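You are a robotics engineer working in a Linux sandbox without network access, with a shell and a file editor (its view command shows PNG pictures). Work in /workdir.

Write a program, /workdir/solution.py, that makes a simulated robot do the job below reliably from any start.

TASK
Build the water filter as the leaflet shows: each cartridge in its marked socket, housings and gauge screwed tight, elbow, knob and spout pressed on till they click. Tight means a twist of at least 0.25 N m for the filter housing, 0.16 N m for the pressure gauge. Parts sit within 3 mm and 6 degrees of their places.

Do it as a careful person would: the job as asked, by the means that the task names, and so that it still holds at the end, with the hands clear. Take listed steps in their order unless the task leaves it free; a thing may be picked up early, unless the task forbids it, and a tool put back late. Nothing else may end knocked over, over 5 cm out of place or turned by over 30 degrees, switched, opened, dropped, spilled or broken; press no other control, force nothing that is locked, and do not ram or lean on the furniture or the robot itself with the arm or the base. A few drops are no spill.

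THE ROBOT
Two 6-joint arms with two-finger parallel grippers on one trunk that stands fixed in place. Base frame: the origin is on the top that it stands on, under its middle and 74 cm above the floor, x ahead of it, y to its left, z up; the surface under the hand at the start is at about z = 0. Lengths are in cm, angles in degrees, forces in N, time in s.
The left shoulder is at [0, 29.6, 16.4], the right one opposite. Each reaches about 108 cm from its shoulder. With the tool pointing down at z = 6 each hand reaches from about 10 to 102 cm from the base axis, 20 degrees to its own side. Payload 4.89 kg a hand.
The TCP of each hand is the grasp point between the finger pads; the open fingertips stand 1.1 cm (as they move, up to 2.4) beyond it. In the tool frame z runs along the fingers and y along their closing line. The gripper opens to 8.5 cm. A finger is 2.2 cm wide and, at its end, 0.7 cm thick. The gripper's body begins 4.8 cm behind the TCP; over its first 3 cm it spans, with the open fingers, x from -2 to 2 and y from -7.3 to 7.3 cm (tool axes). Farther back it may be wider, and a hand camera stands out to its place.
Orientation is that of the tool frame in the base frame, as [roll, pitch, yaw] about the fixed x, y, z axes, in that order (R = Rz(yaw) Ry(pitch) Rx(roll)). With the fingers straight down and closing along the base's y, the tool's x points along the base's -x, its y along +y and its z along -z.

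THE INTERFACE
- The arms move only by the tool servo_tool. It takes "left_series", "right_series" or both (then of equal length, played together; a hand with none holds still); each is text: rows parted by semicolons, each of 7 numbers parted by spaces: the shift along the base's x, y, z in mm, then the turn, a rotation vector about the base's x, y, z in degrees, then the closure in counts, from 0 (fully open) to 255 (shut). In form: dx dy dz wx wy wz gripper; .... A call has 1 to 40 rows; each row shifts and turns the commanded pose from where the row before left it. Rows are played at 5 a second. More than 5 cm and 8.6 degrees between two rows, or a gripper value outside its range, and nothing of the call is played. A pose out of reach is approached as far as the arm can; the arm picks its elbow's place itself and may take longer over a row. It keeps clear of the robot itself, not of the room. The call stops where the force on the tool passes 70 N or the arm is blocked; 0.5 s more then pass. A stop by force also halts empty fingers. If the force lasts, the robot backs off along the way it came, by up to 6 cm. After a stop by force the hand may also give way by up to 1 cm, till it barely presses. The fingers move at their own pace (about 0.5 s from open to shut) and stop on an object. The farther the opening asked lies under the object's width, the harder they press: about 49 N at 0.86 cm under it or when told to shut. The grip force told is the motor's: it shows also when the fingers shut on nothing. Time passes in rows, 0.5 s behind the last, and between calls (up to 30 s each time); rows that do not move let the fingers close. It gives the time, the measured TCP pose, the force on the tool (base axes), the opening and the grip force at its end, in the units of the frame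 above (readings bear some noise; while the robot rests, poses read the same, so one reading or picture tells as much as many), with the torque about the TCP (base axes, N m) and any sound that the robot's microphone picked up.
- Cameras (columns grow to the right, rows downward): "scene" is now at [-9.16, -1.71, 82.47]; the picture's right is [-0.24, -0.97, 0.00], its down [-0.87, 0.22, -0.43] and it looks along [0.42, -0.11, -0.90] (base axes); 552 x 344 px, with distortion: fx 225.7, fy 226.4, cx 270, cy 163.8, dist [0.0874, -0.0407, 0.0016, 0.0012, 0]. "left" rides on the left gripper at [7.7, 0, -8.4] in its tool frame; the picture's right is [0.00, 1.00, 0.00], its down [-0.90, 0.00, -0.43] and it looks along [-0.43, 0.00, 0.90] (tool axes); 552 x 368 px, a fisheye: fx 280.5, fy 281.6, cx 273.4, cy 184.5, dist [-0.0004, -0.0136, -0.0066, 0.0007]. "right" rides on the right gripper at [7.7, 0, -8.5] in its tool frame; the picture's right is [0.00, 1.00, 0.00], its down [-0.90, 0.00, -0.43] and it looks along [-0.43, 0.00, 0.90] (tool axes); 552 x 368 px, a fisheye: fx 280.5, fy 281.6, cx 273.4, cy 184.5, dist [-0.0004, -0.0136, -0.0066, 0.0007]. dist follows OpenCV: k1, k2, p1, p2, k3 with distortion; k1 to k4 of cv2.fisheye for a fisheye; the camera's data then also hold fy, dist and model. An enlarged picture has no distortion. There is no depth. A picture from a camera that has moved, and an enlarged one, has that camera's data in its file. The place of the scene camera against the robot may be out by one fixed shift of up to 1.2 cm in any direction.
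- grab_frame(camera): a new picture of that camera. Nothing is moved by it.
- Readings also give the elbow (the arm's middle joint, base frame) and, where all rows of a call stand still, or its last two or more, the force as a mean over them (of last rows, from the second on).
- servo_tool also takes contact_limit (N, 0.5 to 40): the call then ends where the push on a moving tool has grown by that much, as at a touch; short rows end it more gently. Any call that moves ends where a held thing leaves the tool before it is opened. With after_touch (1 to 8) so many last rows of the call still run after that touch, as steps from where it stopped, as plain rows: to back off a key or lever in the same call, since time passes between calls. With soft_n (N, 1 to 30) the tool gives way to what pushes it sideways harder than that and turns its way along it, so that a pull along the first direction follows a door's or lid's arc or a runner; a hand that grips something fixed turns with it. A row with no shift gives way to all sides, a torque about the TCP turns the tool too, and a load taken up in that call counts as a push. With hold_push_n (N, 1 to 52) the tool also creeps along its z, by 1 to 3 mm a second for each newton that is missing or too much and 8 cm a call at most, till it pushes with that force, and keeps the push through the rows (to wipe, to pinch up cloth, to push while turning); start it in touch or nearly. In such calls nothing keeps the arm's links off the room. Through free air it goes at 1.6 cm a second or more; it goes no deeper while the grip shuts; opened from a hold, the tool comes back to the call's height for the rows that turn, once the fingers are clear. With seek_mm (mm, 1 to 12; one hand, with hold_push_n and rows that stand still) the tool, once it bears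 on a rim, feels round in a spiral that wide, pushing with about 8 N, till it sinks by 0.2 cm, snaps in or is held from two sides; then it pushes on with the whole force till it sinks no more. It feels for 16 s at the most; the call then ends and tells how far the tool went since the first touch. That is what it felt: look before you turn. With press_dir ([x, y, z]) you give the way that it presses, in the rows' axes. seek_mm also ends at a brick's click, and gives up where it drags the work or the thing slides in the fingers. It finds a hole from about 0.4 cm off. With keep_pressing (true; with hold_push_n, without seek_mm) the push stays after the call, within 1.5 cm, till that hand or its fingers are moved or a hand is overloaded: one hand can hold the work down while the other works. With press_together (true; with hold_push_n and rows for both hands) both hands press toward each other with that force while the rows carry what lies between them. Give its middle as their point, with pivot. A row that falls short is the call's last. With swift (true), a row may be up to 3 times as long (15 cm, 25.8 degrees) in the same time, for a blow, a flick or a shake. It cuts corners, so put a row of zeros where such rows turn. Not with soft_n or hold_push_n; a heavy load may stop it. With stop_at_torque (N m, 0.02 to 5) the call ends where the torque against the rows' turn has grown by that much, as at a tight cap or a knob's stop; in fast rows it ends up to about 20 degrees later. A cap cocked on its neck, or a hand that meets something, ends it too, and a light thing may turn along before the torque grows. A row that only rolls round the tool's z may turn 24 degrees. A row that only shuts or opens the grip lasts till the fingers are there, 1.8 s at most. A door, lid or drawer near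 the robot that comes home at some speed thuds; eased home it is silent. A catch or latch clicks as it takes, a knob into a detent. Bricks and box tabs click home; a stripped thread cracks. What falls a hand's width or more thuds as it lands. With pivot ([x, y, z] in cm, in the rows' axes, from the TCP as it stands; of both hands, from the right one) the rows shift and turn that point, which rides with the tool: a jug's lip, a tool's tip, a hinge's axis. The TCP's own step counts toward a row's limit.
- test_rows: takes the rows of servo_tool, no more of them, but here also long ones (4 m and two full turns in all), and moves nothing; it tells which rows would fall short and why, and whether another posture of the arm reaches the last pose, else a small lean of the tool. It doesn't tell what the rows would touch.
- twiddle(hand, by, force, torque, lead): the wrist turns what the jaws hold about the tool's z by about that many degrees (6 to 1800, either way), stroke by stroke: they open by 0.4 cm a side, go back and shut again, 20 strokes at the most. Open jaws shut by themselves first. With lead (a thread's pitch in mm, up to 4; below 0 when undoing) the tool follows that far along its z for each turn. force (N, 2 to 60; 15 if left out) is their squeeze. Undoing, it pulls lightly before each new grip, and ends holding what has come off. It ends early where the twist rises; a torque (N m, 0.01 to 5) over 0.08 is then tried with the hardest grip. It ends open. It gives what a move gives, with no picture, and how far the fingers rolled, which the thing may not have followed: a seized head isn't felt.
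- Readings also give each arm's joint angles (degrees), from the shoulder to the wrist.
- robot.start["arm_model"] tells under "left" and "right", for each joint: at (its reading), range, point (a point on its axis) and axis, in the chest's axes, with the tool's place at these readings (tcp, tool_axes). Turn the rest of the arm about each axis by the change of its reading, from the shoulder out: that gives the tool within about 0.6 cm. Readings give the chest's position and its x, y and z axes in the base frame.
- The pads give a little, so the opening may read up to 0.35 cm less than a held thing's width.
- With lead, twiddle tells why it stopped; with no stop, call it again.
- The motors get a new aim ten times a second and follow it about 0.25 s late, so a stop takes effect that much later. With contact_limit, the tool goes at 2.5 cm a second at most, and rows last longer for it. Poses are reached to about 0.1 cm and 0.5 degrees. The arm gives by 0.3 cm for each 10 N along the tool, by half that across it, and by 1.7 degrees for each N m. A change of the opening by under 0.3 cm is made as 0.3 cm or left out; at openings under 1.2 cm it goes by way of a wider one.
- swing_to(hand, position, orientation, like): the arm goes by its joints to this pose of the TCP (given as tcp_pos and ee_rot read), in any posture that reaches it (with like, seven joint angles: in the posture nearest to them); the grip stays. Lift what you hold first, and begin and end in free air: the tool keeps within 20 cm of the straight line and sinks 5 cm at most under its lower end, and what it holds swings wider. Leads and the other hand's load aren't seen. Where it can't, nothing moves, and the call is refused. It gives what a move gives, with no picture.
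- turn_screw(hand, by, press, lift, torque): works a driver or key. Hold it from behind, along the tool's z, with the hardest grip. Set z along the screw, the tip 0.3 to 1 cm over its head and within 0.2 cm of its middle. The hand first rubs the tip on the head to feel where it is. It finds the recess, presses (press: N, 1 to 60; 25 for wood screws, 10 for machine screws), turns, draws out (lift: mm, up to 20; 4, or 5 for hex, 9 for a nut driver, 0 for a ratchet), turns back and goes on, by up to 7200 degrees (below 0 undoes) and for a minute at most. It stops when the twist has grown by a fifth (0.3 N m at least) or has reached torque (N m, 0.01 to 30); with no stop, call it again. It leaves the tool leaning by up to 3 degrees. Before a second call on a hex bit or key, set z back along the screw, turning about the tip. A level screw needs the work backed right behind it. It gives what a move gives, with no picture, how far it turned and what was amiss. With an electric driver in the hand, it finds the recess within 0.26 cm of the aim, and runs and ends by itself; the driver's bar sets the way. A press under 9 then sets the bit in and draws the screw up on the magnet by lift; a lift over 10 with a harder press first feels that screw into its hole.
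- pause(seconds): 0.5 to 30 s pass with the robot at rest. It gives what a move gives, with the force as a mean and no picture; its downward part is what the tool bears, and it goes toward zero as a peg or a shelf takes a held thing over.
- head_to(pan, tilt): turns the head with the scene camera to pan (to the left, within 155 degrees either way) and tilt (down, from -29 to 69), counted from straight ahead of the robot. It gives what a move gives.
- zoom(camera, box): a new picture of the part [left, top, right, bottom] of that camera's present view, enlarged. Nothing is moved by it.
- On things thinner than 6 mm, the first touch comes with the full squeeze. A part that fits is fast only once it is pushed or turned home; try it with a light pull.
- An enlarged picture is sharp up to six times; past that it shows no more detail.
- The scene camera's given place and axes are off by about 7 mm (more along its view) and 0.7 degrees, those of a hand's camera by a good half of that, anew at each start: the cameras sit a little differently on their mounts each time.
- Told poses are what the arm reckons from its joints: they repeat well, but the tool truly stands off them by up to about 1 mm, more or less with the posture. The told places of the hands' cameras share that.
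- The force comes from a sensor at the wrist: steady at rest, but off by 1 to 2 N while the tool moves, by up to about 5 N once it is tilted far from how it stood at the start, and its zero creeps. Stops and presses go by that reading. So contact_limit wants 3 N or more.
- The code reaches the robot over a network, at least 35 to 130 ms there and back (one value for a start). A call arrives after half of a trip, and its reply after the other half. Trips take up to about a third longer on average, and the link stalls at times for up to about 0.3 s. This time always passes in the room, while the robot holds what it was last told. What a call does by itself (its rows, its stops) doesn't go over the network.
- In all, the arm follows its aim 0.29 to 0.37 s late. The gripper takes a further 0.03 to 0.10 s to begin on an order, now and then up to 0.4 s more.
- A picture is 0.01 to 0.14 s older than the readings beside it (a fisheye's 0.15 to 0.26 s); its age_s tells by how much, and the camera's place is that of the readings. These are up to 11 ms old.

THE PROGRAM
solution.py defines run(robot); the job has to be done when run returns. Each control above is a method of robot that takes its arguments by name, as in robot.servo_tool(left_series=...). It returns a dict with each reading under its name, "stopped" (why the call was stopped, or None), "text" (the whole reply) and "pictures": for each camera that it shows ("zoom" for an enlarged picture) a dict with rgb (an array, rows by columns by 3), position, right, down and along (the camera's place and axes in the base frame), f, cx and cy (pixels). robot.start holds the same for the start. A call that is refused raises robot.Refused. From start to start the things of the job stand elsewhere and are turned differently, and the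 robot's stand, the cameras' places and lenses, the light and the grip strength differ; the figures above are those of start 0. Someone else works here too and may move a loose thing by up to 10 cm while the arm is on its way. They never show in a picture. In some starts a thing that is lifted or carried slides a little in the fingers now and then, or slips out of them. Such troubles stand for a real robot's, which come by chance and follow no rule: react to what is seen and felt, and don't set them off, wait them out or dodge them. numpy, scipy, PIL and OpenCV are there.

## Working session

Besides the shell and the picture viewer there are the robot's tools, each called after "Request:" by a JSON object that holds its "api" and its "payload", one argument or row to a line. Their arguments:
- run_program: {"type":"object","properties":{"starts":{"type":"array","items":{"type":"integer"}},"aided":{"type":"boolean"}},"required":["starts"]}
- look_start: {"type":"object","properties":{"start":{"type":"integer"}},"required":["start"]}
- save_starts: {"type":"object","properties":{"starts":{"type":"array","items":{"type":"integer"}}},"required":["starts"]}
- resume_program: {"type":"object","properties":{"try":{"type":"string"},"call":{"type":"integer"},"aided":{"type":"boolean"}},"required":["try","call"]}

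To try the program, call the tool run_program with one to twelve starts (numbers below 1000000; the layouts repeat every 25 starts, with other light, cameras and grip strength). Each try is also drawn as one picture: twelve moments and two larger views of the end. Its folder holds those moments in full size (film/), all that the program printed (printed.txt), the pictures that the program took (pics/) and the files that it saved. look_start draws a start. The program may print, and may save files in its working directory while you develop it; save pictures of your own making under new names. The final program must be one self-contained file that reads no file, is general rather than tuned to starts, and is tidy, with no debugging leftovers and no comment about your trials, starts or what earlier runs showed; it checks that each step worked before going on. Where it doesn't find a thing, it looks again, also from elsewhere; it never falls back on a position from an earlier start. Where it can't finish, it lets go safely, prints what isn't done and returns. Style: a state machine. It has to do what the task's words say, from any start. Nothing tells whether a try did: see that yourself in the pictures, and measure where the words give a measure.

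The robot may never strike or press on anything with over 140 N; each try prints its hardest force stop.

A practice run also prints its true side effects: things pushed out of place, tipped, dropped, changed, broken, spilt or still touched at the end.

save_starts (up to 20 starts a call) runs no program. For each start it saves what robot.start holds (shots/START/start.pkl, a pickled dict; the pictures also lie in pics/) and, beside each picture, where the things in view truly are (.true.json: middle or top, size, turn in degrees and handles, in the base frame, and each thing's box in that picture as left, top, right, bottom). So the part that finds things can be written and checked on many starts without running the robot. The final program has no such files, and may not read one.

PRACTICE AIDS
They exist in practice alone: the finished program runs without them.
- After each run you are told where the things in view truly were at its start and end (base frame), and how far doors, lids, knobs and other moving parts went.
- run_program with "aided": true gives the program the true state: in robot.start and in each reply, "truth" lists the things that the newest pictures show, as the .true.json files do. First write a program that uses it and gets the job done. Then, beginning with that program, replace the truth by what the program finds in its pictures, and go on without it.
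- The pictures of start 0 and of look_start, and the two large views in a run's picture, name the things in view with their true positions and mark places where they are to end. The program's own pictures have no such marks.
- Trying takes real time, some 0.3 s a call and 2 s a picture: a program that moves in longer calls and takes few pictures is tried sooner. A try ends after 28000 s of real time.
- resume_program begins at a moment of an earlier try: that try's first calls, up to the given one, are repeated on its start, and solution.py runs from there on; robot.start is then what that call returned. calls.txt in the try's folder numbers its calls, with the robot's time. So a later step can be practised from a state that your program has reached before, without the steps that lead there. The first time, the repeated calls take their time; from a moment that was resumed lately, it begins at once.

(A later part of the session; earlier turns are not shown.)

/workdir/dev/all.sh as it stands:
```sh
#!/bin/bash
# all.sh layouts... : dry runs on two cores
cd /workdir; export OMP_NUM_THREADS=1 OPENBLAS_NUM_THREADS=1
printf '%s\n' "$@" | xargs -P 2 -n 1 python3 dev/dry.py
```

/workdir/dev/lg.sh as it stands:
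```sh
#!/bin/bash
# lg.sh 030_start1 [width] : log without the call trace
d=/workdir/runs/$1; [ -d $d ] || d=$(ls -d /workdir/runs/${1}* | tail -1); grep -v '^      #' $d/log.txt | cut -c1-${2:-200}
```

```bash
cd /workdir; timeout 575 dev/all.sh $(seq 12 24) 2>&1 | cut -c1-60 | tail -20
```

```text
12 OK t1349 cpu42 lack []   
13 OK t1324 cpu54 lack []   
15 OK t1335 cpu42 lack ['board']   
14 OK t1411 cpu115 lack ['board'] gas Lt0 nowatch min Lt0 no
16 OK t1438 cpu65 lack [] gas Lt12 ASIDE str Rt0 nowatch elb
17 OK t1339 cpu58 lack [] gas Rt51 str Rt0 nowatch elb Ls41 
18 OK t1345 cpu99 lack ['board'] min Lt0 nowatch kno Lt0 now
19 OK t1340 cpu46 lack ['board']   
21 OK t1383 cpu48 lack ['board']   
20 OK t1346 cpu54 lack [] gas Lt0 ASIDE elb Rs0 Lt22 nowatch
22 OK t1211 cpu32 lack ['board', 'elbow', 'strainer']   
23 OK t1263 cpu35 lack ['board', 'strainer'] gas Lt0 ASIDE  
24 OK t1356 cpu55 lack [] sed Rt0 nowatch str Rt0 nowatch el
```

Request:
{"api": "run_program", "payload": {
  "starts": [152,159,172,154,155,157,161,163,164,168]
}}

```text
start 152: the program ran to its end; ended at 1947 s after 947 calls; force stops 0; side effects: none; picture: runs/043_start152/film.png
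truly, at the start (base frame, cm): filter base middle [26.1, 1.3, 2.7], turned 5.0 degrees; rubber gasket middle [23.8, 31.3, 1.8], turned -65.0 degrees; sediment cartridge middle [17.6, 47.0, 5.0], turned 127.0 degrees; rubber gasket middle [27.4, 23.6, 1.8], turned -65.0 degrees; carbon cartridge middle [-0.5, 31.9, 5.0], turned -18.0 degrees; rubber gasket middle [31.0, 15.8, 1.8], turned -65.0 degrees; mineral cartridge middle [46.4, 32.6, 5.0], turned -152.0 degrees; mesh strainer middle [27.3, -44.0, 1.3], turned 137.0 degrees; filter housing middle [38.5, -49.8, 2.9], turned 8.0 degrees; filter housing middle [32.3, -23.1, 2.9], turned 164.0 degrees; filter housing middle [47.0, -31.0, 2.9], turned -88.0 degrees; inlet elbow middle [45.1, -1.8, 0.9], turned -140.0 degrees; pressure gauge middle [14.1, -27.7, 1.5], turned -118.0 degrees; tap knob middle [9.6, -11.7, 1.4], turned -63.0 degrees; swan-neck spout middle [2.1, -27.9, 0.7], turned 12.0 degrees; water filter leaflet middle [63.3, -0.8, 13.3], turned -84.0 degrees
truly, at the end (base frame, cm): filter base middle [26.1, 1.6, 2.7], turned 5.0 degrees; rubber gasket middle [34.4, 5.0, 3.2], turned 94.0 degrees; sediment cartridge middle [17.6, 3.7, 8.0], turned 150.0 degrees; rubber gasket middle [25.9, 4.4, 3.2], turned 119.0 degrees; carbon cartridge middle [25.9, 4.4, 8.0], turned 61.0 degrees; rubber gasket middle [17.5, 3.7, 3.2], turned -60.0 degrees; mineral cartridge middle [34.2, 5.1, 8.0], turned 37.0 degrees; mesh strainer middle [17.8, -5.7, 3.6], turned -126.0 degrees; filter housing middle [34.3, 5.1, 8.8], turned 82.0 degrees; filter housing middle [17.5, 3.7, 8.8], turned 153.0 degrees; filter housing middle [25.9, 4.4, 8.8], turned 136.0 degrees; inlet elbow middle [45.1, -1.8, 0.9],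 turned -140.0 degrees; pressure gauge middle [14.1, -27.7, 1.5], turned -118.0 degrees; tap knob middle [40.1, -12.0, 1.4], turned -153.0 degrees; swan-neck spout middle [2.1, -27.9, 0.7], turned 12.0 degrees; straw pad middle [31.5, -112.9, 7.5], turned 0.0 degrees
  in insert #661
setback: the housing doesn't go into its seat
  in locate #735
setback: the carbon isn't where it was
  in carry #768
setback: the strainer slipped out of the left hand
  in pick #789
setback: the left hand has no proper hold on the strainer
  in locate #829
setback: the strainer isn't where it was
  in locate #844
setback: the strainer isn't where it was
  in locate #862
setback: the strainer isn't where it was
  in carry #895
setback: the strainer slipped out of the left hand
  in draw_clear #905
setback: neither hand can take the strainer
  in carry #941
setback: the strainer slipped out of the right hand
not done: strainer, elbow, gauge, knob, spout
end #947 t1947 cpu238 left 5 mem 387

start 159: the program ran to its end; ended at 1999 s after 1039 calls; force stops 0; side effects: none; picture: runs/043_start159/film.png
truly, at the start (base frame, cm): filter base middle [28.0, -6.0, 2.7], turned -160.0 degrees; rubber gasket middle [17.9, 32.2, 1.8], turned -71.0 degrees; sediment cartridge middle [33.3, 44.3, 5.0], turned -23.0 degrees; rubber gasket middle [20.6, 24.1, 1.8], turned -71.0 degrees; carbon cartridge middle [34.8, 22.4, 5.0], turned -93.0 degrees; rubber gasket middle [23.4, 16.1, 1.8], turned -71.0 degrees; mineral cartridge middle [33.8, 12.3, 5.0], turned -156.0 degrees; mesh strainer middle [18.1, -49.5, 1.3], turned 85.0 degrees; filter housing middle [39.4, -26.9, 2.9], turned 89.0 degrees; filter housing middle [56.1, -33.2, 2.9], turned 171.0 degrees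; filter housing middle [55.8, -47.6, 2.9], turned -92.0 degrees; inlet elbow middle [40.8, -42.7, 0.9], turned -55.0 degrees; pressure gauge middle [32.0, -22.9, 1.5], turned 11.0 degrees; tap knob middle [48.6, -46.4, 1.4], turned -62.0 degrees; swan-neck spout middle [38.2, -37.6, 0.7], turned 91.0 degrees; water filter leaflet middle [64.7, 4.5, 13.3], turned -71.0 degrees
truly, at the end (base frame, cm): filter base middle [28.0, -6.0, 2.7], turned -160.0 degrees; rubber gasket middle [21.0, -11.4, 3.2], turned 130.0 degrees; sediment cartridge middle [36.9, -5.8, 8.0], turned -116.0 degrees; rubber gasket middle [28.9, -8.6, 3.2], turned -87.0 degrees; carbon cartridge middle [29.0, -8.6, 8.0], turned 34.0 degrees; rubber gasket middle [36.9, -5.8, 3.2], turned -79.0 degrees; mineral cartridge middle [21.1, -11.4, 8.0], turned 90.0 degrees; filter housing middle [36.8, -5.8, 8.8], turned 151.0 degrees; filter housing middle [28.9, -8.6, 8.8], turned 152.0 degrees; filter housing middle [21.0, -11.4, 8.8], turned 152.0 degrees; inlet elbow middle [37.4, 2.1, 5.9], turned -161.0 degrees; pressure gauge middle [30.4, -0.4, 5.1], turned -7.0 degrees; tap knob middle [22.5, -3.2, 5.2], turned 12.0 degrees; swan-neck spout middle [14.4, -6.2, 8.8], turned -158.0 degrees
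end #1039 t1999 cpu192 left 0 mem 323

start 172: the program ran to its end; ended at 2476 s after 1231 calls; force stops 0; side effects: none; picture: runs/043_start172/film.png
truly, at the start (base frame, cm): filter base middle [36.2, -5.7, 2.7], turned -91.0 degrees; rubber gasket middle [24.7, 30.3, 1.8], turned -89.0 degrees; sediment cartridge middle [11.0, 0.8, 5.0], turned 79.0 degrees; rubber gasket middle [24.8, 21.8, 1.8], turned -89.0 degrees; carbon cartridge middle [39.3, 17.9, 5.0], turned 61.0 degrees; rubber gasket middle [24.9, 13.3, 1.8], turned -89.0 degrees; mineral cartridge middle [48.2, 3.4, 5.0], turned -73.0 degrees; mesh strainer middle [14.2, -19.9, 1.3], turned -102.0 degrees; filter housing middle [21.2, -6.5, 2.9], turned 15.0 degrees; filter housing middle [52.5, -37.6, 2.9], turned 144.0 degrees; filter housing middle [39.3, -42.4, 2.9], turned 64.0 degrees; inlet elbow middle [16.8, -49.8, 0.9], turned 133.0 degrees; pressure gauge middle [32.8, -26.4, 1.5], turned 135.0 degrees; tap knob middle [49.7, -18.8, 1.4], turned -81.0 degrees; swan-neck spout middle [25.5, -61.3, 0.7], turned -110.0 degrees; water filter leaflet middle [65.4, -0.1, 13.3], turned -84.0 degrees
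truly, at the end (base frame, cm): filter base middle [36.0, -5.6, 2.7], turned -91.0 degrees; rubber gasket middle [38.7, -14.1, 3.2], turned 95.0 degrees; sediment cartridge middle [39.0, 2.7, 8.0], turned -29.0 degrees; rubber gasket middle [38.8, -5.7, 3.2], turned 76.0 degrees; carbon cartridge middle [38.9, -5.7, 8.0], turned 36.0 degrees; rubber gasket middle [39.1, 2.6, 3.2], turned -61.0 degrees; mineral cartridge middle [38.8, -14.1, 8.0], turned -164.0 degrees; mesh strainer middle [31.8, 5.2, 4.3], turned -88.0 degrees; filter housing middle [39.0, 2.7, 8.8], turned 158.0 degrees; filter housing middle [38.8, -5.7, 8.8], turned -6.0 degrees; filter housing middle [38.7, -14.1, 8.8], turned 35.0 degrees; inlet elbow middle [31.8, 6.1, 5.9], turned -91.0 degrees; pressure gauge middle [31.7, -1.3, 5.1], turned -139.0 degrees; tap knob middle [31.6, -9.7, 5.2], turned 62.0 degrees; swan-neck spout middle [31.5, -18.4, 8.8], turned -90.0 degrees
  in set_aside #739
setback: the elbow slipped out of the right hand
  in carry #774
setback: the elbow slipped out of the left hand
  in carry #870
setback: the elbow slipped out of the right hand
end #1231 t2476 cpu233 left 0 mem 334

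start 154: the program ran to its end; ended at 2095 s after 1062 calls; force stops 0; side effects: none; picture: runs/043_start154/film.png
truly, at the start (base frame, cm): filter base middle [35.8, -6.8, 2.7], turned -90.0 degrees; rubber gasket middle [19.1, 28.0, 1.8], turned -93.0 degrees; sediment cartridge middle [51.8, 7.9, 5.0], turned -26.0 degrees; rubber gasket middle [18.6, 19.5, 1.8], turned -93.0 degrees; carbon cartridge middle [33.5, 11.9, 5.0], turned 47.0 degrees; rubber gasket middle [18.2, 11.0, 1.8], turned -93.0 degrees; mineral cartridge middle [23.1, -1.1, 5.0], turned 93.0 degrees; mesh strainer middle [17.2, -26.1, 1.3], turned -111.0 degrees; filter housing middle [50.8, -7.3, 2.9], turned 84.0 degrees; filter housing middle [37.4, -31.4, 2.9], turned -179.0 degrees; filter housing middle [45.3, -40.5, 2.9], turned -177.0 degrees; inlet elbow middle [26.9, -44.9, 1.9], turned -97.0 degrees; pressure gauge middle [19.8, -16.3, 1.5], turned 132.0 degrees; tap knob middle [30.8, -24.1, 1.4], turned 5.0 degrees; swan-neck spout middle [8.8, -21.9, 0.7], turned -65.0 degrees; water filter leaflet middle [67.8, -5.6, 13.3], turned -88.0 degrees
truly, at the end (base frame, cm): filter base middle [35.8, -6.8, 2.7], turned -90.0 degrees; rubber gasket middle [38.7, -15.1, 3.2], turned 22.0 degrees; sediment cartridge middle [38.4, 1.7, 8.0], turned -151.0 degrees; carbon cartridge middle [38.6, -6.8, 8.0], turned 39.0 degrees; mineral cartridge middle [38.5, -15.1, 8.0], turned 60.0 degrees; filter housing middle [38.5, 1.7, 8.8], turned 57.0 degrees; filter housing middle [38.6, -6.7, 8.8], turned 176.0 degrees; filter housing middle [38.6, -15.1, 8.8], turned 40.0 degrees; inlet elbow middle [31.3, 4.8, 5.9], turned -90.0 degrees; pressure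 gauge middle [31.3, -2.6, 5.1], turned 117.0 degrees; tap knob middle [31.4, -11.0, 5.2], turned -67.0 degrees; swan-neck spout middle [31.5, -19.6, 8.8], turned -89.0 degrees
  in pick #466
setback: the housing isn't where it was
end #1062 t2095 cpu215 left 0 mem 368

start 155: the program ran to its end; ended at 2428 s after 1228 calls; force stops 0; side effects: none; picture: runs/043_start155/film.png
truly, at the start (base frame, cm): filter base middle [43.5, 11.7, 2.7], turned 83.0 degrees; rubber gasket middle [26.2, 41.8, 1.8], turned -82.0 degrees; sediment cartridge middle [19.4, 13.9, 5.0], turned -21.0 degrees; rubber gasket middle [27.4, 33.4, 1.8], turned -82.0 degrees; carbon cartridge middle [34.3, 55.5, 5.0], turned 104.0 degrees; rubber gasket middle [28.7, 25.0, 1.8], turned -82.0 degrees; mineral cartridge middle [23.4, 7.0, 5.0], turned -30.0 degrees; mesh strainer middle [51.7, -13.7, 1.3], turned 38.0 degrees; filter housing middle [16.2, -10.3, 2.9], turned -90.0 degrees; filter housing middle [12.5, -25.2, 2.9], turned 43.0 degrees; filter housing middle [31.8, -51.1, 2.9], turned -16.0 degrees; inlet elbow middle [47.0, -34.3, 0.9], turned -55.0 degrees; pressure gauge middle [30.5, -2.4, 1.5], turned -178.0 degrees; tap knob middle [40.9, -23.7, 1.4], turned -5.0 degrees; swan-neck spout middle [35.2, -33.8, 0.7], turned 129.0 degrees; water filter leaflet middle [67.7, 1.1, 13.3], turned -101.0 degrees
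truly, at the end (base frame, cm): filter base middle [43.5, 11.8, 2.7], turned 83.0 degrees; rubber gasket middle [41.8, 20.6, 3.2], turned -105.0 degrees; sediment cartridge middle [39.6, 3.9, 8.0], turned 53.0 degrees; rubber gasket middle [40.7, 12.1, 3.2], turned -114.0 degrees; carbon cartridge middle [40.8, 12.2, 8.0], turned -86.0 degrees; rubber gasket middle [39.8, 3.9, 3.2], turned 83.0 degrees; mineral cartridge middle [41.9, 20.5, 8.0], turned 95.0 degrees; mesh strainer middle [46.6, 0.6, 4.3], turned 5.0 degrees; filter housing middle [39.7, 3.8, 8.8], turned 153.0 degrees; filter housing middle [40.7, 12.2, 8.8], turned -142.0 degrees; filter housing middle [41.8, 20.5, 8.8], turned -20.0 degrees; inlet elbow middle [46.5, -0.2, 5.9], turned 84.0 degrees; pressure gauge middle [47.4, 7.1, 5.1], turned -81.0 degrees; tap knob middle [48.4, 15.4, 5.2], turned 45.0 degrees; swan-neck spout middle [49.5, 24.0, 8.8], turned 82.0 degrees; straw pad middle [36.5, -107.9, 7.5], turned 0.0 degrees
  in pick #256
setback: the sediment slipped out of the left hand
  in pick #289
setback: the sediment slipped out of the right hand
  in locate #311
setback: the sediment isn't where it was
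  in locate #1161
setback: the spout isn't where it was
end #1228 t2428 cpu257 left 0 mem 339

start 157: the program ran to its end; ended at 2321 s after 1110 calls; force stops 0; side effects: none; picture: runs/043_start157/film.png
truly, at the start (base frame, cm): filter base middle [34.1, 7.8, 2.7], turned 98.0 degrees; rubber gasket middle [11.0, 24.4, 1.8], turned -66.0 degrees; sediment cartridge middle [29.0, 38.8, 5.0], turned 82.0 degrees; rubber gasket middle [14.5, 16.7, 1.8], turned -66.0 degrees; carbon cartridge middle [28.8, 26.8, 5.0], turned 152.0 degrees; rubber gasket middle [17.9, 8.9, 1.8], turned -66.0 degrees; mineral cartridge middle [42.0, 29.3, 5.0], turned -171.0 degrees; mesh strainer middle [35.7, -14.6, 1.3], turned -25.0 degrees; filter housing middle [18.2, -6.4, 2.9], turned -91.0 degrees; filter housing middle [56.5, -27.9, 2.9], turned -35.0 degrees; filter housing middle [42.9, -20.2, 2.9], turned -92.0 degrees; inlet elbow middle [11.1, -3.9, 0.9], turned -67.0 degrees; pressure gauge middle [4.5, -20.2, 1.5], turned 105.0 degrees; tap knob middle [31.4, -56.4, 1.4], turned -128.0 degrees; swan-neck spout middle [25.4, -21.8, 1.5], turned 74.0 degrees; water filter leaflet middle [56.9, 8.6, 13.3], turned -90.0 degrees
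truly, at the end (base frame, cm): filter base middle [34.1, 7.8, 2.7], turned 99.0 degrees; rubber gasket middle [30.0, 15.7, 3.2], turned -173.0 degrees; sediment cartridge middle [32.7, -1.0, 8.0], turned -79.0 degrees; rubber gasket middle [31.3, 7.5, 3.2], turned -81.0 degrees; carbon cartridge middle [31.2, 7.3, 8.0], turned 159.0 degrees; rubber gasket middle [32.6, -1.0, 3.2], turned -45.0 degrees; mineral cartridge middle [30.0, 15.7, 8.0], turned 85.0 degrees; mesh strainer middle [40.1, -2.2, 4.3], turned 20.0 degrees; filter housing middle [31.3, 7.3, 8.8], turned 8.0 degrees; filter housing middle [30.0, 15.6, 8.8], turned -148.0 degrees; filter housing middle [32.6, -1.0, 8.8], turned 49.0 degrees; inlet elbow middle [40.2, -3.0, 5.9], turned 101.0 degrees; pressure gauge middle [39.1, 4.3, 5.1], turned 139.0 degrees; tap knob middle [37.7, 12.6, 5.2], turned -166.0 degrees; swan-neck spout middle [36.4, 21.1, 8.8], turned 100.0 degrees; straw pad middle [31.5, -112.9, 7.5], turned 0.0 degrees
  in pass_over #409
setback: the housing slipped out of the right hand
  in pass_over #645
setback: the housing has slid in the right hand
  in pick #1044
setback: the left hand has no proper hold on the spout
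end #1110 t2320 cpu237 left 0 mem 350

start 161: the program ran to its end; ended at 2121 s after 1091 calls; force stops 0; side effects: none; picture: runs/043_start161/film.png
truly, at the start (base frame, cm): filter base middle [30.7, -6.5, 2.7], turned -91.0 degrees; rubber gasket middle [19.8, 32.9, 1.8], turned -84.0 degrees; sediment cartridge middle [11.8, 20.6, 5.0], turned 85.0 degrees; rubber gasket middle [20.7, 24.5, 1.8], turned -84.0 degrees; carbon cartridge middle [33.0, 45.7, 5.0], turned 131.0 degrees; rubber gasket middle [21.6, 16.0, 1.8], turned -84.0 degrees; mineral cartridge middle [52.7, 28.8, 5.0], turned 99.0 degrees; mesh strainer middle [37.4, -24.3, 1.3], turned 84.0 degrees; filter housing middle [12.5, -4.3, 2.9], turned -131.0 degrees; filter housing middle [19.3, -60.3, 2.9], turned 109.0 degrees; filter housing middle [3.1, -26.1, 2.9], turned 82.0 degrees; inlet elbow middle [30.9, -34.3, 0.9], turned -41.0 degrees; pressure gauge middle [28.2, -28.6, 1.5], turned 28.0 degrees; tap knob middle [34.8, -55.2, 1.4], turned 90.0 degrees; swan-neck spout middle [41.0, -36.1, 0.7], turned 140.0 degrees; water filter leaflet middle [62.1, -13.5, 13.3], turned -84.0 degrees
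truly, at the end (base frame, cm): filter base middle [30.6, -6.4, 2.7], turned -90.0 degrees; rubber gasket middle [33.3, -14.8, 3.2], turned 66.0 degrees; sediment cartridge middle [33.4, 1.9, 8.0], turned 104.0 degrees; rubber gasket middle [33.4, -6.5, 3.2], turned 76.0 degrees; carbon cartridge middle [33.4, -6.4, 8.0], turned -78.0 degrees; rubber gasket middle [33.4, 2.0, 3.2], turned -96.0 degrees; mineral cartridge middle [33.3, -14.8, 8.0], turned 178.0 degrees; mesh strainer middle [26.1, 4.4, 4.3], turned 57.0 degrees; filter housing middle [33.4, 2.0, 8.8], turned 135.0 degrees; filter housing middle [33.4, -14.8, 8.8], turned 177.0 degrees; filter housing middle [33.4, -6.4, 8.8], turned 175.0 degrees; inlet elbow middle [26.2, 5.2, 5.9], turned -92.0 degrees; pressure gauge middle [26.2, -2.2, 5.1], turned 107.0 degrees; tap knob middle [26.2, -10.6, 5.2], turned 89.0 degrees; swan-neck spout middle [26.2, -19.3, 8.8], turned -90.0 degrees
  in insert #451
setback: the housing doesn't go into its seat
end #1091 t2121 cpu205 left 0 mem 335

start 163: the program ran to its end; ended at 2060 s after 1046 calls; force stops 0; side effects: none; picture: runs/043_start163/film.png
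truly, at the start (base frame, cm): filter base middle [35.9, -4.1, 2.7], turned -90.0 degrees; rubber gasket middle [33.8, 33.5, 1.8], turned -99.0 degrees; sediment cartridge middle [47.0, 8.6, 5.0], turned -65.0 degrees; rubber gasket middle [32.4, 25.1, 1.8], turned -99.0 degrees; carbon cartridge middle [23.0, 21.0, 5.0], turned 150.0 degrees; rubber gasket middle [31.0, 16.7, 1.8], turned -99.0 degrees; mineral cartridge middle [47.2, -13.4, 5.0], turned -80.0 degrees; mesh strainer middle [19.7, -12.3, 1.3], turned -30.0 degrees; filter housing middle [40.9, -28.1, 2.9], turned -20.0 degrees; filter housing middle [40.2, -43.1, 2.9], turned -137.0 degrees; inlet elbow middle [31.3, -34.4, 0.9], turned -80.0 degrees; pressure gauge middle [22.1, -4.8, 1.5], turned -22.0 degrees; tap knob middle [43.5, -55.2, 1.4], turned 19.0 degrees; swan-neck spout middle [24.4, -24.4, 1.5], turned -33.0 degrees; water filter leaflet middle [67.2, -14.6, 13.3], turned -98.0 degrees; gasket rest middle [32.4, 25.1, 0.8], turned -99.0 degrees
truly, at the end (base frame, cm): filter base middle [35.8, -4.1, 2.7], turned -90.0 degrees; rubber gasket middle [38.7, -12.4, 3.2], turned -24.0 degrees; sediment cartridge middle [38.6, 4.3, 8.0], turned -13.0 degrees; rubber gasket middle [38.6, -4.1, 3.2], turned 59.0 degrees; carbon cartridge middle [38.7, -4.1, 8.0], turned 146.0 degrees; rubber gasket middle [38.7, 4.3, 3.2], turned -110.0 degrees; mineral cartridge middle [38.7, -12.6, 8.0], turned -111.0 degrees; mesh strainer middle [31.4, 6.7, 4.3], turned -157.0 degrees; filter housing middle [38.6, 4.3, 8.8], turned 165.0 degrees; filter housing middle [38.6, -4.1, 8.8], turned 174.0 degrees; filter housing middle [38.6, -12.5, 8.8], turned -3.0 degrees; inlet elbow middle [31.4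, 7.5, 5.9], turned -91.0 degrees; pressure gauge middle [31.4, 0.1, 5.1], turned -47.0 degrees; tap knob middle [31.4, -8.3, 5.2], turned -16.0 degrees; swan-neck spout middle [31.5, -17.0, 8.8], turned -89.0 degrees
end #1046 t2060 cpu194 left 0 mem 340

start 164: the program ran to its end; ended at 558 s after 206 calls; force stops 0; side effects: none; picture: runs/043_start164/film.png
truly, at the start (base frame, cm): filter base middle [29.9, -17.3, 2.7], turned -90.0 degrees; rubber gasket middle [13.3, 20.6, 1.8], turned -81.0 degrees; sediment cartridge middle [25.4, 17.7, 5.0], turned 106.0 degrees; rubber gasket middle [14.6, 12.2, 1.8], turned -81.0 degrees; carbon cartridge middle [38.4, 15.6, 5.0], turned -47.0 degrees; rubber gasket middle [15.9, 3.9, 1.8], turned -81.0 degrees; mineral cartridge middle [25.7, 2.4, 5.0], turned 127.0 degrees; mesh strainer middle [28.1, -39.7, 1.3], turned -83.0 degrees; filter housing middle [36.0, -52.1, 2.9], turned -1.0 degrees; filter housing middle [43.3, -30.5, 2.9], turned -82.0 degrees; filter housing middle [27.8, -67.4, 2.9], turned 9.0 degrees; inlet elbow middle [15.8, -26.9, 0.9], turned 72.0 degrees; pressure gauge middle [2.6, -63.4, 1.5], turned -167.0 degrees; tap knob middle [-3.8, -27.6, 1.4], turned 149.0 degrees; swan-neck spout middle [46.1, -43.0, 0.7], turned 105.0 degrees; water filter leaflet middle [60.0, -8.7, 13.3], turned -86.0 degrees
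truly, at the end (base frame, cm): filter base middle [29.9, -17.3, 2.7], turned -90.0 degrees; rubber gasket middle [36.0, 4.1, 0.3], turned -28.0 degrees; sediment cartridge middle [25.4, 17.7, 5.0], turned 106.0 degrees; rubber gasket middle [32.7, -17.3, 3.3], turned 105.0 degrees; carbon cartridge middle [38.4, 15.6, 5.0], turned -47.0 degrees; rubber gasket middle [32.8, -9.0, 3.3], turned -67.0 degrees; mineral cartridge middle [25.7, 2.4, 5.0], turned 127.0 degrees; mesh strainer middle [28.1, -39.7, 1.3], turned -83.0 degrees; filter housing middle [36.0, -52.1, 2.9], turned -1.0 degrees; filter housing middle [43.3, -30.5, 2.9], turned -82.0 degrees; filter housing middle [27.8, -67.4, 2.9], turned 9.0 degrees; inlet elbow middle [15.8, -26.9, 0.9], turned 72.0 degrees; pressure gauge middle [2.6, -63.4, 1.5], turned -167.0 degrees; tap knob middle [-3.8, -27.6, 1.4], turned 149.0 degrees; swan-neck spout middle [46.1, -43.0, 0.7], turned 105.0 degrees; leaf sieve middle [27.5, 95.5, 2.0], turned -90.0 degrees
  in aim #195
setback: the base isn't where it was
  in recover #197
setback: the base isn't to be seen
  in recover #197
setback: the base isn't to be seen
  in recover #197
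setback: the base isn't to be seen
  in recover #197
setback: the base isn't to be seen
  in recover #197
setback: the base isn't to be seen
  in recover #197
setback: the base isn't to be seen
  in recover #197
setback: the base isn't to be seen
  in recover #197
setback: the base isn't to be seen
  in recover #197
setback: the base isn't to be seen
  in recover #197
setback: the base isn't to be seen
  in recover #197
setback: the base isn't to be seen
not done: gasket, sediment, carbon, mineral, housing, housing, housing, strainer, elbow, gauge, knob, spout
end #206 t558 cpu539 left 12 mem 326

start 168: the program ran to its end; ended at 1395 s after 552 calls; force stops 0; side effects: none; picture: runs/043_start168/film.png
truly, at the start (base frame, cm): filter base middle [28.6, -11.6, 2.7], turned -91.0 degrees; rubber gasket middle [12.6, 29.1, 1.8], turned -89.0 degrees; sediment cartridge middle [21.5, 23.4, 5.0], turned 60.0 degrees; rubber gasket middle [12.8, 20.6, 1.8], turned -89.0 degrees; carbon cartridge middle [22.3, 15.2, 5.0], turned -28.0 degrees; rubber gasket middle [13.1, 12.1, 1.8], turned -89.0 degrees; mineral cartridge middle [35.2, 12.2, 5.0], turned -52.0 degrees; mesh strainer middle [22.1, -49.2, 2.3], turned 125.0 degrees; filter housing middle [42.8, -26.2, 2.9], turned 108.0 degrees; filter housing middle [30.3, -30.5, 2.9], turned 31.0 degrees; filter housing middle [43.4, -53.1, 2.9], turned -98.0 degrees; inlet elbow middle [16.7, -16.8, 0.9], turned -152.0 degrees; pressure gauge middle [44.8, -36.5, 1.5], turned 38.0 degrees; tap knob middle [1.8, -24.1, 1.4], turned 157.0 degrees; swan-neck spout middle [29.9, -43.0, 0.7], turned -108.0 degrees; water filter leaflet middle [63.0, -8.5, 13.3], turned -83.0 degrees
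truly, at the end (base frame, cm): filter base middle [28.6, -11.6, 2.7], turned -91.0 degrees; sediment cartridge middle [21.5, 23.4, 5.0], turned 60.0 degrees; carbon cartridge middle [22.3, 15.2, 5.0], turned -28.0 degrees; rubber gasket middle [13.1, 12.1, 1.8], turned -89.0 degrees; mineral cartridge middle [35.2, 12.2, 5.0], turned -52.0 degrees; mesh strainer middle [22.1, -49.2, 2.3], turned 125.0 degrees; filter housing middle [42.8, -26.2, 2.9], turned 108.0 degrees; filter housing middle [30.3, -30.5, 2.9], turned 31.0 degrees; filter housing middle [43.4, -53.1, 2.9], turned -98.0 degrees; inlet elbow middle [16.7, -16.8, 0.9], turned -152.0 degrees; pressure gauge middle [44.8, -36.5, 1.5], turned 38.0 degrees; tap knob middle [1.8, -24.1, 1.4], turned 157.0 degrees; swan-neck spout middle [29.9, -43.0, 0.7], turned -108.0 degrees
  in survey #58
setback: the left camera doesn't make out the base
  in survey #103
setback: the left camera doesn't make out the base
  in survey #148
setback: the left camera doesn't make out the base
  in survey #193
setback: the left camera doesn't make out the base
  in survey #237
setback: the left camera doesn't make out the base
  in survey #282
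setback: the left camera doesn't make out the base
  in survey #327
setback: the left camera doesn't make out the base
  in survey #372
setback: the left camera doesn't make out the base
  in survey #416
setback: the left camera doesn't make out the base
  in survey #461
setback: the left camera doesn't make out the base
  in survey #506
setback: the left camera doesn't make out the base
  in survey #550
setback: the left camera doesn't make out the base
not done: gasket, gasket, gasket, sediment, carbon, mineral, housing, housing, housing, strainer, elbow, gauge, knob, spout
end #552 t1395 cpu221 left 14 mem 279
```

```bash
cd /workdir; dev/lg.sh 043_start168 200 | grep -A12 SURVEY | head -34; echo; dev/lg.sh 043_start164 220 | grep -v "find " | sed -n 1,200p | tail -62 | head -48
```

```text
SURVEY #15 t14 cpu8 gasket
    find base ['0.47 [ 28.5 -10.7   2.7]', '0.34 [59.5 -0.7  2.7]', '0.34 [59.5 -0.5  2.7]'] 6s
    find leaflet ['0.34 [62.9 -8.4 13.2]', '0.26 [ 65.5 -13.3  13.2]', '0.26 [ 70.4 -35.   13.2]'] 1s
    calibrate #58 left 0.00 error [0. 0. 0.] [0. 0. 0.] base [ 28.48 -10.74   2.66]
  !! Setback("the left camera doesn't make out the base") [('survey', 2011)]
RECOVER #58 t104 cpu23 gasket
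SURVEY #58 t104 cpu23 gasket
    find base ['0.53 [ 28.4 -10.9   2.7]', '0.33 [59.6 -1.2  2.7]', '0.33 [ 61.4 -15.4   2.6]'] 6s
    find leaflet ['0.38 [63.  -8.3 13.2]', '0.28 [ 71.9 -38.9  13.2]', '0.27 [ 72.  -41.1  13.2]'] 1s
    calibrate #103 left 0.00 error [0. 0. 0.] [0. 0. 0.] base [ 28.4  -10.85   2.66]
  !! Setback("the left camera doesn't make out the base") [('survey', 2011)]
RECOVER #103 t216 cpu40 gasket
SURVEY #103 t216 cpu40 gasket
    find base ['0.52 [ 28.5 -10.9   2.6]', '0.33 [ 28.2 -19.4   2.6]', '0.32 [59.3 -1.1  2.7]'] 8s
    find leaflet ['0.36 [62.9 -8.2 13.2]', '0.28 [ 65.4 -13.4  13.2]', '0.27 [ 65.9 -16.9  13.2]'] 1s
    calibrate #148 left 0.00 error [0. 0. 0.] [0. 0. 0.] base [ 28.48 -10.92   2.65]
  !! Setback("the left camera doesn't make out the base") [('survey', 2011)]
RECOVER #148 t333 cpu61 gasket
SURVEY #148 t333 cpu61 gasket
    find base ['0.48 [ 28.5 -10.8   2.6]', '0.33 [59.4 -1.2  2.6]', '0.32 [59.3 -0.7  2.7]'] 8s
    find leaflet ['0.34 [62.8 -8.2 13.2]', '0.27 [ 64.9 -16.6  13.2]', '0.24 [ 72.  -39.2  13.2]'] 2s
    calibrate #193 left 0.00 error [0. 0. 0.] [0. 0. 0.] base [ 28.48 -10.83   2.65]
  !! Setback("the left camera doesn't make out the base") [('survey', 2011)]
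RECOVER #193 t451 cpu82 gasket
SURVEY #193 t451 cpu82 gasket
    find base ['0.51 [ 28.5 -10.7   2.7]', '0.32 [ 61.2 -15.6   2.7]', '0.32 [59.5 -1.1  2.7]'] 7s
    find leaflet ['0.35 [63.  -8.4 13.2]', '0.26 [ 71.8 -40.4  13.2]', '0.25 [ 68.  -15.5  13.2]'] 1s
    calibrate #237 left 0.00 error [0. 0. 0.] [0. 0. 0.] base [ 28.46 -10.66   2.66]
  !! Setback("the left camera doesn't make out the base") [('survey', 2011)]
RECOVER #237 t564 cpu100 gasket
SURVEY #237 t564 cpu100 gasket
    find base ['0.50 [ 28.5 -10.8   2.7]', '0.33 [59.4 -1.2  2.6]', '0.32 [59.4 -1.1  2.7]'] 7s
    find leaflet ['0.35 [62.8 -8.2 13.2]', '0.26 [ 65.1 -16.5  13.2]', '0.24 [ 71.5 -38.5  13.2]'] 1s
    calibrate #282 left 0.00 error [0. 0. 0.] [0. 0. 0.] base [ 28.46 -10.75   2.66]

    anchor #131 0.67 moved [ 0.03 -0.19  0.  ] [-0.   0.   0.2] nudges ['[-0.01 -0.13  0.  ]'] 
    seating #132 gasket 0.55 views 1 off [ 0.05 -0.07 -0.04] 
TICK_OFF #132 t364 cpu98 gasket
NEXT_STEP #133 t366 cpu98 gasket
LOCATE #133 t366 cpu98 gasket
    follow #135 gasket 0.70 views 1 at [14.34 12.79  1.75] moved [-0.01  0.45 -0.17] [-3.7 -0.5 -0. ] 
PICK #135 t369 cpu98 gasket
    pick #135 left top lean 0 on True
    follow #139 gasket 0.59 views 1 at [14.45 12.62  1.75] moved [ 0.11 -0.17  0.01] [ 0.   0.2 -0. ] 
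    follow #139 gasket 0.65 views 2 at [14.4  12.63  1.71] moved [-0.05  0.01 -0.04] [-0.  -0.3 -0. ] 
CARRY #145 t390 cpu100 gasket
AIM #148 t409 cpu100 gasket
    anchor #150 0.65 moved [-0.02  0.16 -0.  ] [ 0.   0.  -0.1] nudges ['[ 0.04  0.02 -0.02]', '[-0.1  -0.01 -0.03]'] 
    weigh_up #152 0.73 views 2 in-hand change [ 0.01  0.15 -0.2 ] [ 0.2 -0.4 -0. ] foot [ 32.5  -17.29  12.69] 
    anchor #156 0.65 moved [-0.01 -0.   -0.  ] [ 0.  0. -0.] nudges ['[0.03 0.04 0.02]', '[-0.13  0.   -0.03]'] 
    weigh_up #158 0.68 views 2 in-hand change [ 0.02  0.02 -0.04] [0.  0.2 0. ] foot [ 32.6  -17.26   5.54] 
INSERT #159 t417 cpu102 gasket
STRIP_DOWN #162 t422 cpu102 gasket
    lift_off #167 high 0.02
    lift_off #171 high 0.01
INSPECT #171 t448 cpu103 gasket
    anchor #175 0.56 moved [-0.   -0.04 -0.  ] [ 0. -0.  0.] nudges ['[-0.    0.    0.01]'] 
    seating #176 gasket 0.60 views 1 off [0.01 0.03 0.06] 
TICK_OFF #176 t454 cpu104 gasket
NEXT_STEP #177 t456 cpu104 gasket
LOCATE #177 t456 cpu104 gasket
    follow #179 gasket 0.64 views 1 at [13.16 20.89  1.75] moved [ 0.14  0.16 -0.25] [-0.5 -3.4 -0.1] 
PICK #179 t458 cpu104 gasket
    pick #179 left top lean 0 on True
    follow #183 gasket 0.67 views 1 at [13.24 20.88  1.75] moved [ 0.08 -0.01 -0.  ] [-0.1  0.   0. ] 
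    follow #183 gasket 0.73 views 2 at [13.17 20.88  1.75] moved [-0.07  0.   -0.01] [-0.   0.1  0. ] 
CARRY #189 t481 cpu106 gasket
AIM #190 t486 cpu114 gasket
    anchor #191 0.49 moved [-0.06 -0.02  0.  ] [ 0. -0.  0.] nudges ['[ 0.    0.   -0.03]'] 
    weigh_up #192 0.64 views 1 in-hand change [-0.21  0.05  0.16] [ 0.8 -5.6 -0. ] foot [ 32.74 -25.68  12.28] 
    anchor #195 0.26 moved [0. 0. 0.] [0. 0. 0.] nudges ['[0. 0. 0.]'] 
  !! Setback("the base isn't where it was") [('aim', 2238), ('sight', 2226)]
RECOVER #195 t500 cpu115 gasket
  !! Setback("the base isn't to be seen") [('recover', 2472)]
RECOVER #197 t504 cpu155 gasket
  !! Setback("the base isn't to be seen") [('recover', 2472)]
RECOVER #197 t504 cpu195 gasket
  !! Setback("the base isn't to be seen") [('recover', 2472)]
RECOVER #197 t504 cpu233 gasket
  !! Setback("the base isn't to be seen") [('recover', 2472)]
RECOVER #197 t504 cpu273 gasket
  !! Setback("the base isn't to be seen") [('recover', 2472)]
RECOVER #197 t504 cpu310 gasket
```

```bash
cd /workdir; cat src/f_match.py
```

```text
# ----------------------------------------------------------------------------
# Finding: shapes are matched to the edges and colours of views, then fitted to the edges
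# ----------------------------------------------------------------------------
# Poses are in the base frame or, where a holder is named, in that hand's tool frame.
def to_camera(view, holder):
    return inv(view.T) @ view.tools[holder] if holder else inv(view.T)


def mean_of(values, counted):
    return (values * counted).sum(1) / (counted.sum(1) + 1e-6)


def likeness(shape, poses, views, tolerance, holder=None, whole=False, stride=1, lenient=False):
    """How well the shape, at each of the poses, explains the views: 0 to 1. With whole, glimpses count for little."""
    total, weight = np.zeros((2, len(poses)))
    spreads = LENIENT_SPREADS if holder or lenient else SPREADS
    for view in views:
        C = to_camera(view, holder)
        centres = apply(C, poses[:, :3, :3] @ shape.centre + poses[:, :3, 3])
        size = np.array(view.rgb.shape[1::-1]) / 2
        reach = 0.5 * shape.reach * view.f / np.maximum(centres[:, 2:], 1)
        inside = np.flatnonzero((np.abs(view.pixels(centres) - size) < size + reach).all(1) & (centres[:, 2] > 4))
        local = (C @ poses[inside]).astype(np.float32)
        directions = (-(centres[inside, None].astype(np.float32) @ local[:, :3, :3])[:, 0] @ DIRECTIONS.T).argmax(1)
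        for direction in np.unique(directions):
            chosen = directions == direction
            R, shift = local[chosen, :3, :3].transpose(0, 2, 1), local[chosen, None, :3, 3]
            points, tangents, spots, materials = (part[::stride] for part in shape.probes(direction))
            points, tangents = points @ R + shift, tangents @ R
            row, column, seen = view.shows(points)
            along = tangents[..., :2] * points[..., 2:] - points[..., :2] * tangents[..., 2:]
            bins = np.rint(np.arctan2(along[..., 1], along[..., 0]) * 8 / np.pi).astype(int) % 8
            off = view.edge_distance[bins, row, column] / (1.5 + tolerance * view.f / np.maximum(points[..., 2], 1))
            edges, share = mean_of(np.maximum(1 - off * off, 0), seen), seen.mean(1) ** (3 if whole else 1)
            row, column, seen = view.shows(spots @ R + shift)
            odd = (view.colours[row >> 1, column >> 1] - view.camera.table - LOOKS[materials]) / spreads[materials]
            colours = mean_of(1 / (1 + ((odd * odd).sum(-1) / 8) ** 2), seen)
            total[inside[chosen]] += share * edges * colours
            weight[inside[chosen]] += share
    return total / (weight + min(0.2, 2 / shape.reach))


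def jiggled(shape, poses, spread, count, random):
    """Each pose, and copies of it that are shifted and turned about the shape's centre at random."""
    six = random.normal(size=(len(poses), count, 6)) * spread
    six[:, 0] = 0
    R = Rotation.from_rotvec(six[..., 3:].reshape(-1, 3), degrees=True).as_matrix().reshape(-1, count, 3, 3)
    new = np.repeat(poses[:, None], count, 1)
    centres = new[..., :3, :3] @ shape.centre + new[..., :3, 3] + six[..., :3]
    new[..., :3, :3] = R @ new[..., :3, :3]
    new[..., :3, 3] = centres - new[..., :3, :3] @ shape.centre
    return new


def distinct(shape, poses, scores, apart, count):
    """The best poses that lie so far apart or face another way."""
    order = np.argsort(-scores)[:60 * count]
    marks = np.hstack([poses[order, :3, :3] @ shape.centre + poses[order, :3, 3],
                       poses[order, :3, 2] * apart, poses[order, :3, 0] * apart * (not shape.round)])
    kept, left = [], np.ones(len(order), bool)
    while left.any() and len(kept) < count:
        kept.append(order[left.argmax()])
        left &= np.linalg.norm(marks - marks[left.argmax()], axis=1) > apart
    return poses[kept]


def search(shape, poses, views, tolerance, spread, count, holder=None, whole=False):
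    """Homes in from guesses that are good to a tolerance. Gives the best poses that differ."""
    random = np.random.default_rng(0)
    poses = distinct(shape, poses, likeness(shape, poses, views, tolerance, holder, whole), 1.5 * tolerance, 8 * count)
    for level, keep in ((0.7, 6), (0.5, 4), (0.35, 3), (0.25, 2), (0.15, 1.5), (0.1, 1)):
        tries = jiggled(shape, poses, level * np.asarray(spread), 50, random)
        scores = likeness(shape, tries.reshape(-1, 4, 4), views, level * tolerance, holder, whole).reshape(len(poses), -1)
        poses = distinct(shape, tries[np.arange(len(poses)), scores.argmax(1)], scores.max(1), tolerance, int(keep * count))
    return poses


def edge_points(shape, T, view, radius, holder):
    """Outline points of the shape, and for each the plane through the eye in which the picture has its edge."""
    C = to_camera(view, holder) @ T
    points, tangents, weights = shape.edges(inv(C)[:3, 3], 160 + 24 * shape.reach)
    seen = view.shows(apply(C, points))[2]
    points, tangents, weights, whole = points[seen], tangents[seen], weights[seen], weights.sum()
    if len(points) < 8:
        return points[:0], points[:0], weights[:0]
    u = view.pixels(apply(C, points))
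    along = unit(view.pixels(apply(C, points + 0.01 * tangents)) - u)
    normal = along[:, ::-1] * [1, -1]
    reach = 2 + radius * view.f / apply(C, shape.centre)[2]
    steps = np.arange(-int(reach) - 1.5, int(reach) + 1.6, 0.5)
    profile = 0
    for aside in (-2, 0, 2):
        grid = (u[:, None] + steps[:, None] * normal[:, None] + aside * along[:, None]).astype(np.float32)
        profile += cv2.remap(view.logs(), grid, None, cv2.INTER_LINEAR, borderMode=cv2.BORDER_REPLICATE) / 3
    slope = np.linalg.norm(profile[:, 2:] - profile[:, :-2], axis=2)
    before, peak, after, steps = slope[:, :-2], slope[:, 1:-1], slope[:, 2:], steps[2:-2]
    merit = np.sqrt(peak.clip(0, 0.15)) * np.exp(-(steps / reach) ** 2) * ((peak >= before) & (peak > after) & (peak > 0.015))
    best = np.arange(len(u)), merit.argmax(1)
    offset = steps[best[1]] + 0.25 * ((before - after) / np.minimum(before - 2 * peak + after, -1e-6))[best].clip(-1, 1)
    found = u + offset[:, None] * normal
    planes = unit(np.column_stack([normal * view.f, ((view.middle - found) * normal).sum(1)]))
    return points, planes, weights / whole * (merit[best] > 0) * (peak[best] / 0.06).clip(0, 1)


def fit(shape, T, views, slack, radius=0.3, holder=None, calibrate=False, starts=None):
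    """Fits the pose to the edges in the views. The slack tells how far (cm, degrees) it may be off in each way.

    With calibrate, the error of the views' camera is fitted too; starts are each view's own first poses."""
    first, camera = T, views[0].camera
    slack = np.concatenate([slack, [0.5] * 6 if calibrate else [1e-6] * 6])
    while radius > 0.04:
        found = [edge_points(shape, own, view, radius, holder) for view, own in zip(views, starts or [T] * len(views))]
        for scale in (9.0, 9.0, 3.0, 1.0, 1.0) if starts else (2.0, 1.0, 1.0):
            centre = apply(T, shape.centre)
            away = np.concatenate([centre - apply(first, shape.centre), difference(first, T)[1],
                                   *difference(np.eye(4), camera.error if calibrate else np.eye(4))])
            stiffness, pull = np.diag(slack ** -2.0), -away / slack ** 2
            for view, (points, planes, weights) in zip(views, found):
                C, world = to_camera(view, holder), apply(T, points)
                local = apply(C, world)
                miss, push = (local * planes).sum(1), planes @ C[:3, :3]
                mount = camera.error @ view.told
                back, lever = -planes @ mount[:3, :3].T, apply(mount, local) - camera.error[:3, 3]
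                J = np.hstack([push, np.radians(np.cross(world - centre, push)), back, np.radians(np.cross(lever, back))])
                noise = 0.02 + 0.3 * local[:, 2] / view.f
                weights = 20 * weights / noise ** 2 / (1 + (miss / (scale * (noise + radius / 4))) ** 2)
                stiffness, pull = stiffness + J.T @ (J * weights[:, None]), pull - J.T @ (weights * miss)
            step = np.linalg.solve(stiffness, pull)
            T = shifted(turned(T, step[3:6], centre), step[:3])
            if calibrate:
                camera.error = shifted(turned(camera.error, step[9:]), step[6:9])
        radius, starts = radius * 0.62, None
    return pose(T[:3, 3], rot_between(first[:3, 2], T[:3, 2]) @ first[:3, :3]) if shape.round else T


def support(things, spots):
    """The height of what lies under spots [n, 2]: the table, or the flat of one of the things."""
    height = np.zeros(len(spots))
    for thing in things:
        local = apply(inv(thing.T), np.column_stack([spots, 0 * height]))
        if thing.kind in FLATS:
            inside = (np.abs(local[:, :2]) < thing.shape.boxes[0][1][:2]).all(1)
            height[inside] = FLATS[thing.kind]
    return height


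def on_origin(shape, R):
    """The pose, turned by R, in which a shape touches the table with its centre over the origin."""
    return pose(-np.append((R @ shape.centre)[:2], (shape.skin @ R[2]).min()), R)


def rested(kind, T, things):
    """The nearest pose in which a thing rests squarely on what is under it."""
    shape, R = SHAPES[kind], T[:3, :3]
    ups = [unit(R[2] * [1, 1, 0]) * norm(rest[2, :2]) + rest[2, 2] * EZ if shape.round else rest[2] for rest in RESTS[kind]]
    up = max(ups, key=lambda up: R[2] @ up)
    centre = apply(T, shape.centre)
    T = turned(T, rotvec(rot_between(R @ up, EZ)), centre)
    return shifted(T, (support(things, centre[None, :2])[0] - apply(T, shape.skin)[:, 2].min()) * EZ)


def find(kind, views, spots, things, count=1, tumbled=False):
    """The likeliest poses of a thing that rests at one of the spots, with their likeness, best first."""
    shape = SHAPES[kind]
    tolerance = min(0.45 + 0.09 * shape.reach, 1.8)
    grid = tolerance * 1.1
    spots = np.unique(np.round(spots / grid), axis=0) * grid
    places = np.column_stack([spots, support(things, spots)])
    for thing in things:
        near = np.flatnonzero(np.linalg.norm(places - thing.centre, axis=1) < thing.shape.reach + 1)
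        places = np.delete(places, near[thing.distance(places[near] + 0.2 * EZ) <= 0], 0)
    if not len(places) or not views:
        return []
    rests = []
    for R in RESTS[kind][:None if tumbled else USUAL_RESTS.get(kind, 1)]:
        steps = 1 if shape.round and abs(R[2, 2]) > 0.99 else int(4 * shape.reach / tolerance) + 4
        rests += [on_origin(shape, rot([0, 0, yaw]) @ R) for yaw in FACING.get(kind, np.arange(steps) * 360 / steps)]
    poses, rough, total = np.zeros((0, 4, 4)), np.zeros(0), len(rests) * len(places)
    for batch in np.array_split(np.array(rests), min(total // 30000 + 1, len(rests))):
        batch = moved(batch[:, None], places).reshape(-1, 4, 4)
        rough = np.append(rough, likeness(shape, batch, views, tolerance, whole=True, stride=4))
        best = np.argsort(-rough)[:2000 + total // 50]
        poses, rough = np.vstack([poses, batch])[best], rough[best]
    turn = np.degrees(tolerance / shape.reach)
    loose = 0.0 if kind in FLATS or kind in FACING else 3.0 if tumbled else 1.0
    spread = [tolerance, tolerance, 0.5 * loose ** 0.5, 0.25 * turn * loose, 0.25 * turn * loose, turn]
    poses = search(shape, poses, views, tolerance, spread, count + 3, whole=True)
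    slack = [1, 1, 0.02 + 0.3 * loose, 0.1 + 3 * loose, 0.1 + 3 * loose, 5]
    poses = np.array([fit(shape, T, showing(views, apply(T, shape.centre), shape.reach), slack, 0.15) for T in poses])
    scores = likeness(shape, poses, views, 0.06 + 0.01 * shape.reach, whole=True)
    return [(scores[k], poses[k]) for k in np.argsort(-scores)]


def showing(views, point, reach):
    """The views whose pictures take in some of what lies within reach of a point."""
    def margin(view):
        local = apply(inv(view.T), point)
        size = np.array(view.rgb.shape[1::-1]) / 2
        return (size - np.abs(view.pixels(local) - size)).min() * max(local[2], 0.5) / view.f

    return [view for view in views if margin(view) > -reach / 2] or views[:1]


def sharp_likeness(shape, T, views, holder=None, lenient=False):
    return likeness(shape, T[None], views, 0.06 + 0.01 * shape.reach, holder, lenient=lenient)[0]


def mistaken(thing, views):
    """Whether a cartridge looks more like one of the other two."""
    return thing.kind in CARTRIDGES and thing.kind != max(CARTRIDGES, key=lambda kind: sharp_likeness(SHAPES[kind], thing.T, views))


def track(shape, T, views, spread, holder=None):
    """The likeness and the pose of a thing that is expected at T, give or take a spread (cm, degrees)."""
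    def oddness(other):
        off = np.concatenate([apply(other, shape.centre) - apply(T, shape.centre), difference(T, other)[1]])
        return ((off / (spread + 0.05)) ** 2).sum()

    spread = np.asarray(spread, float)
    guesses = jiggled(shape, T[None], spread, 400, np.random.default_rng(0))[0]
    starts = [T, *search(shape, guesses, views, max(0.6 * spread[:3].max(), 0.25), 0.6 * spread, 2, holder)]
    if holder and not shape.round:
        starts += [T @ twist([0, 0, 0, 0, 0, share * spread[5]]) for share in (-1, -0.5, 0.5, 1)]
    fits = [fit(shape, T, views, spread + 0.01, 0.15, holder, starts=[start] * len(views)) for start in starts]
    best = max(fits, key=lambda T: sharp_likeness(shape, T, views, holder, True) - (0.04 if holder else 0.01) * oddness(T))
    return sharp_likeness(shape, best, views, holder), best
```

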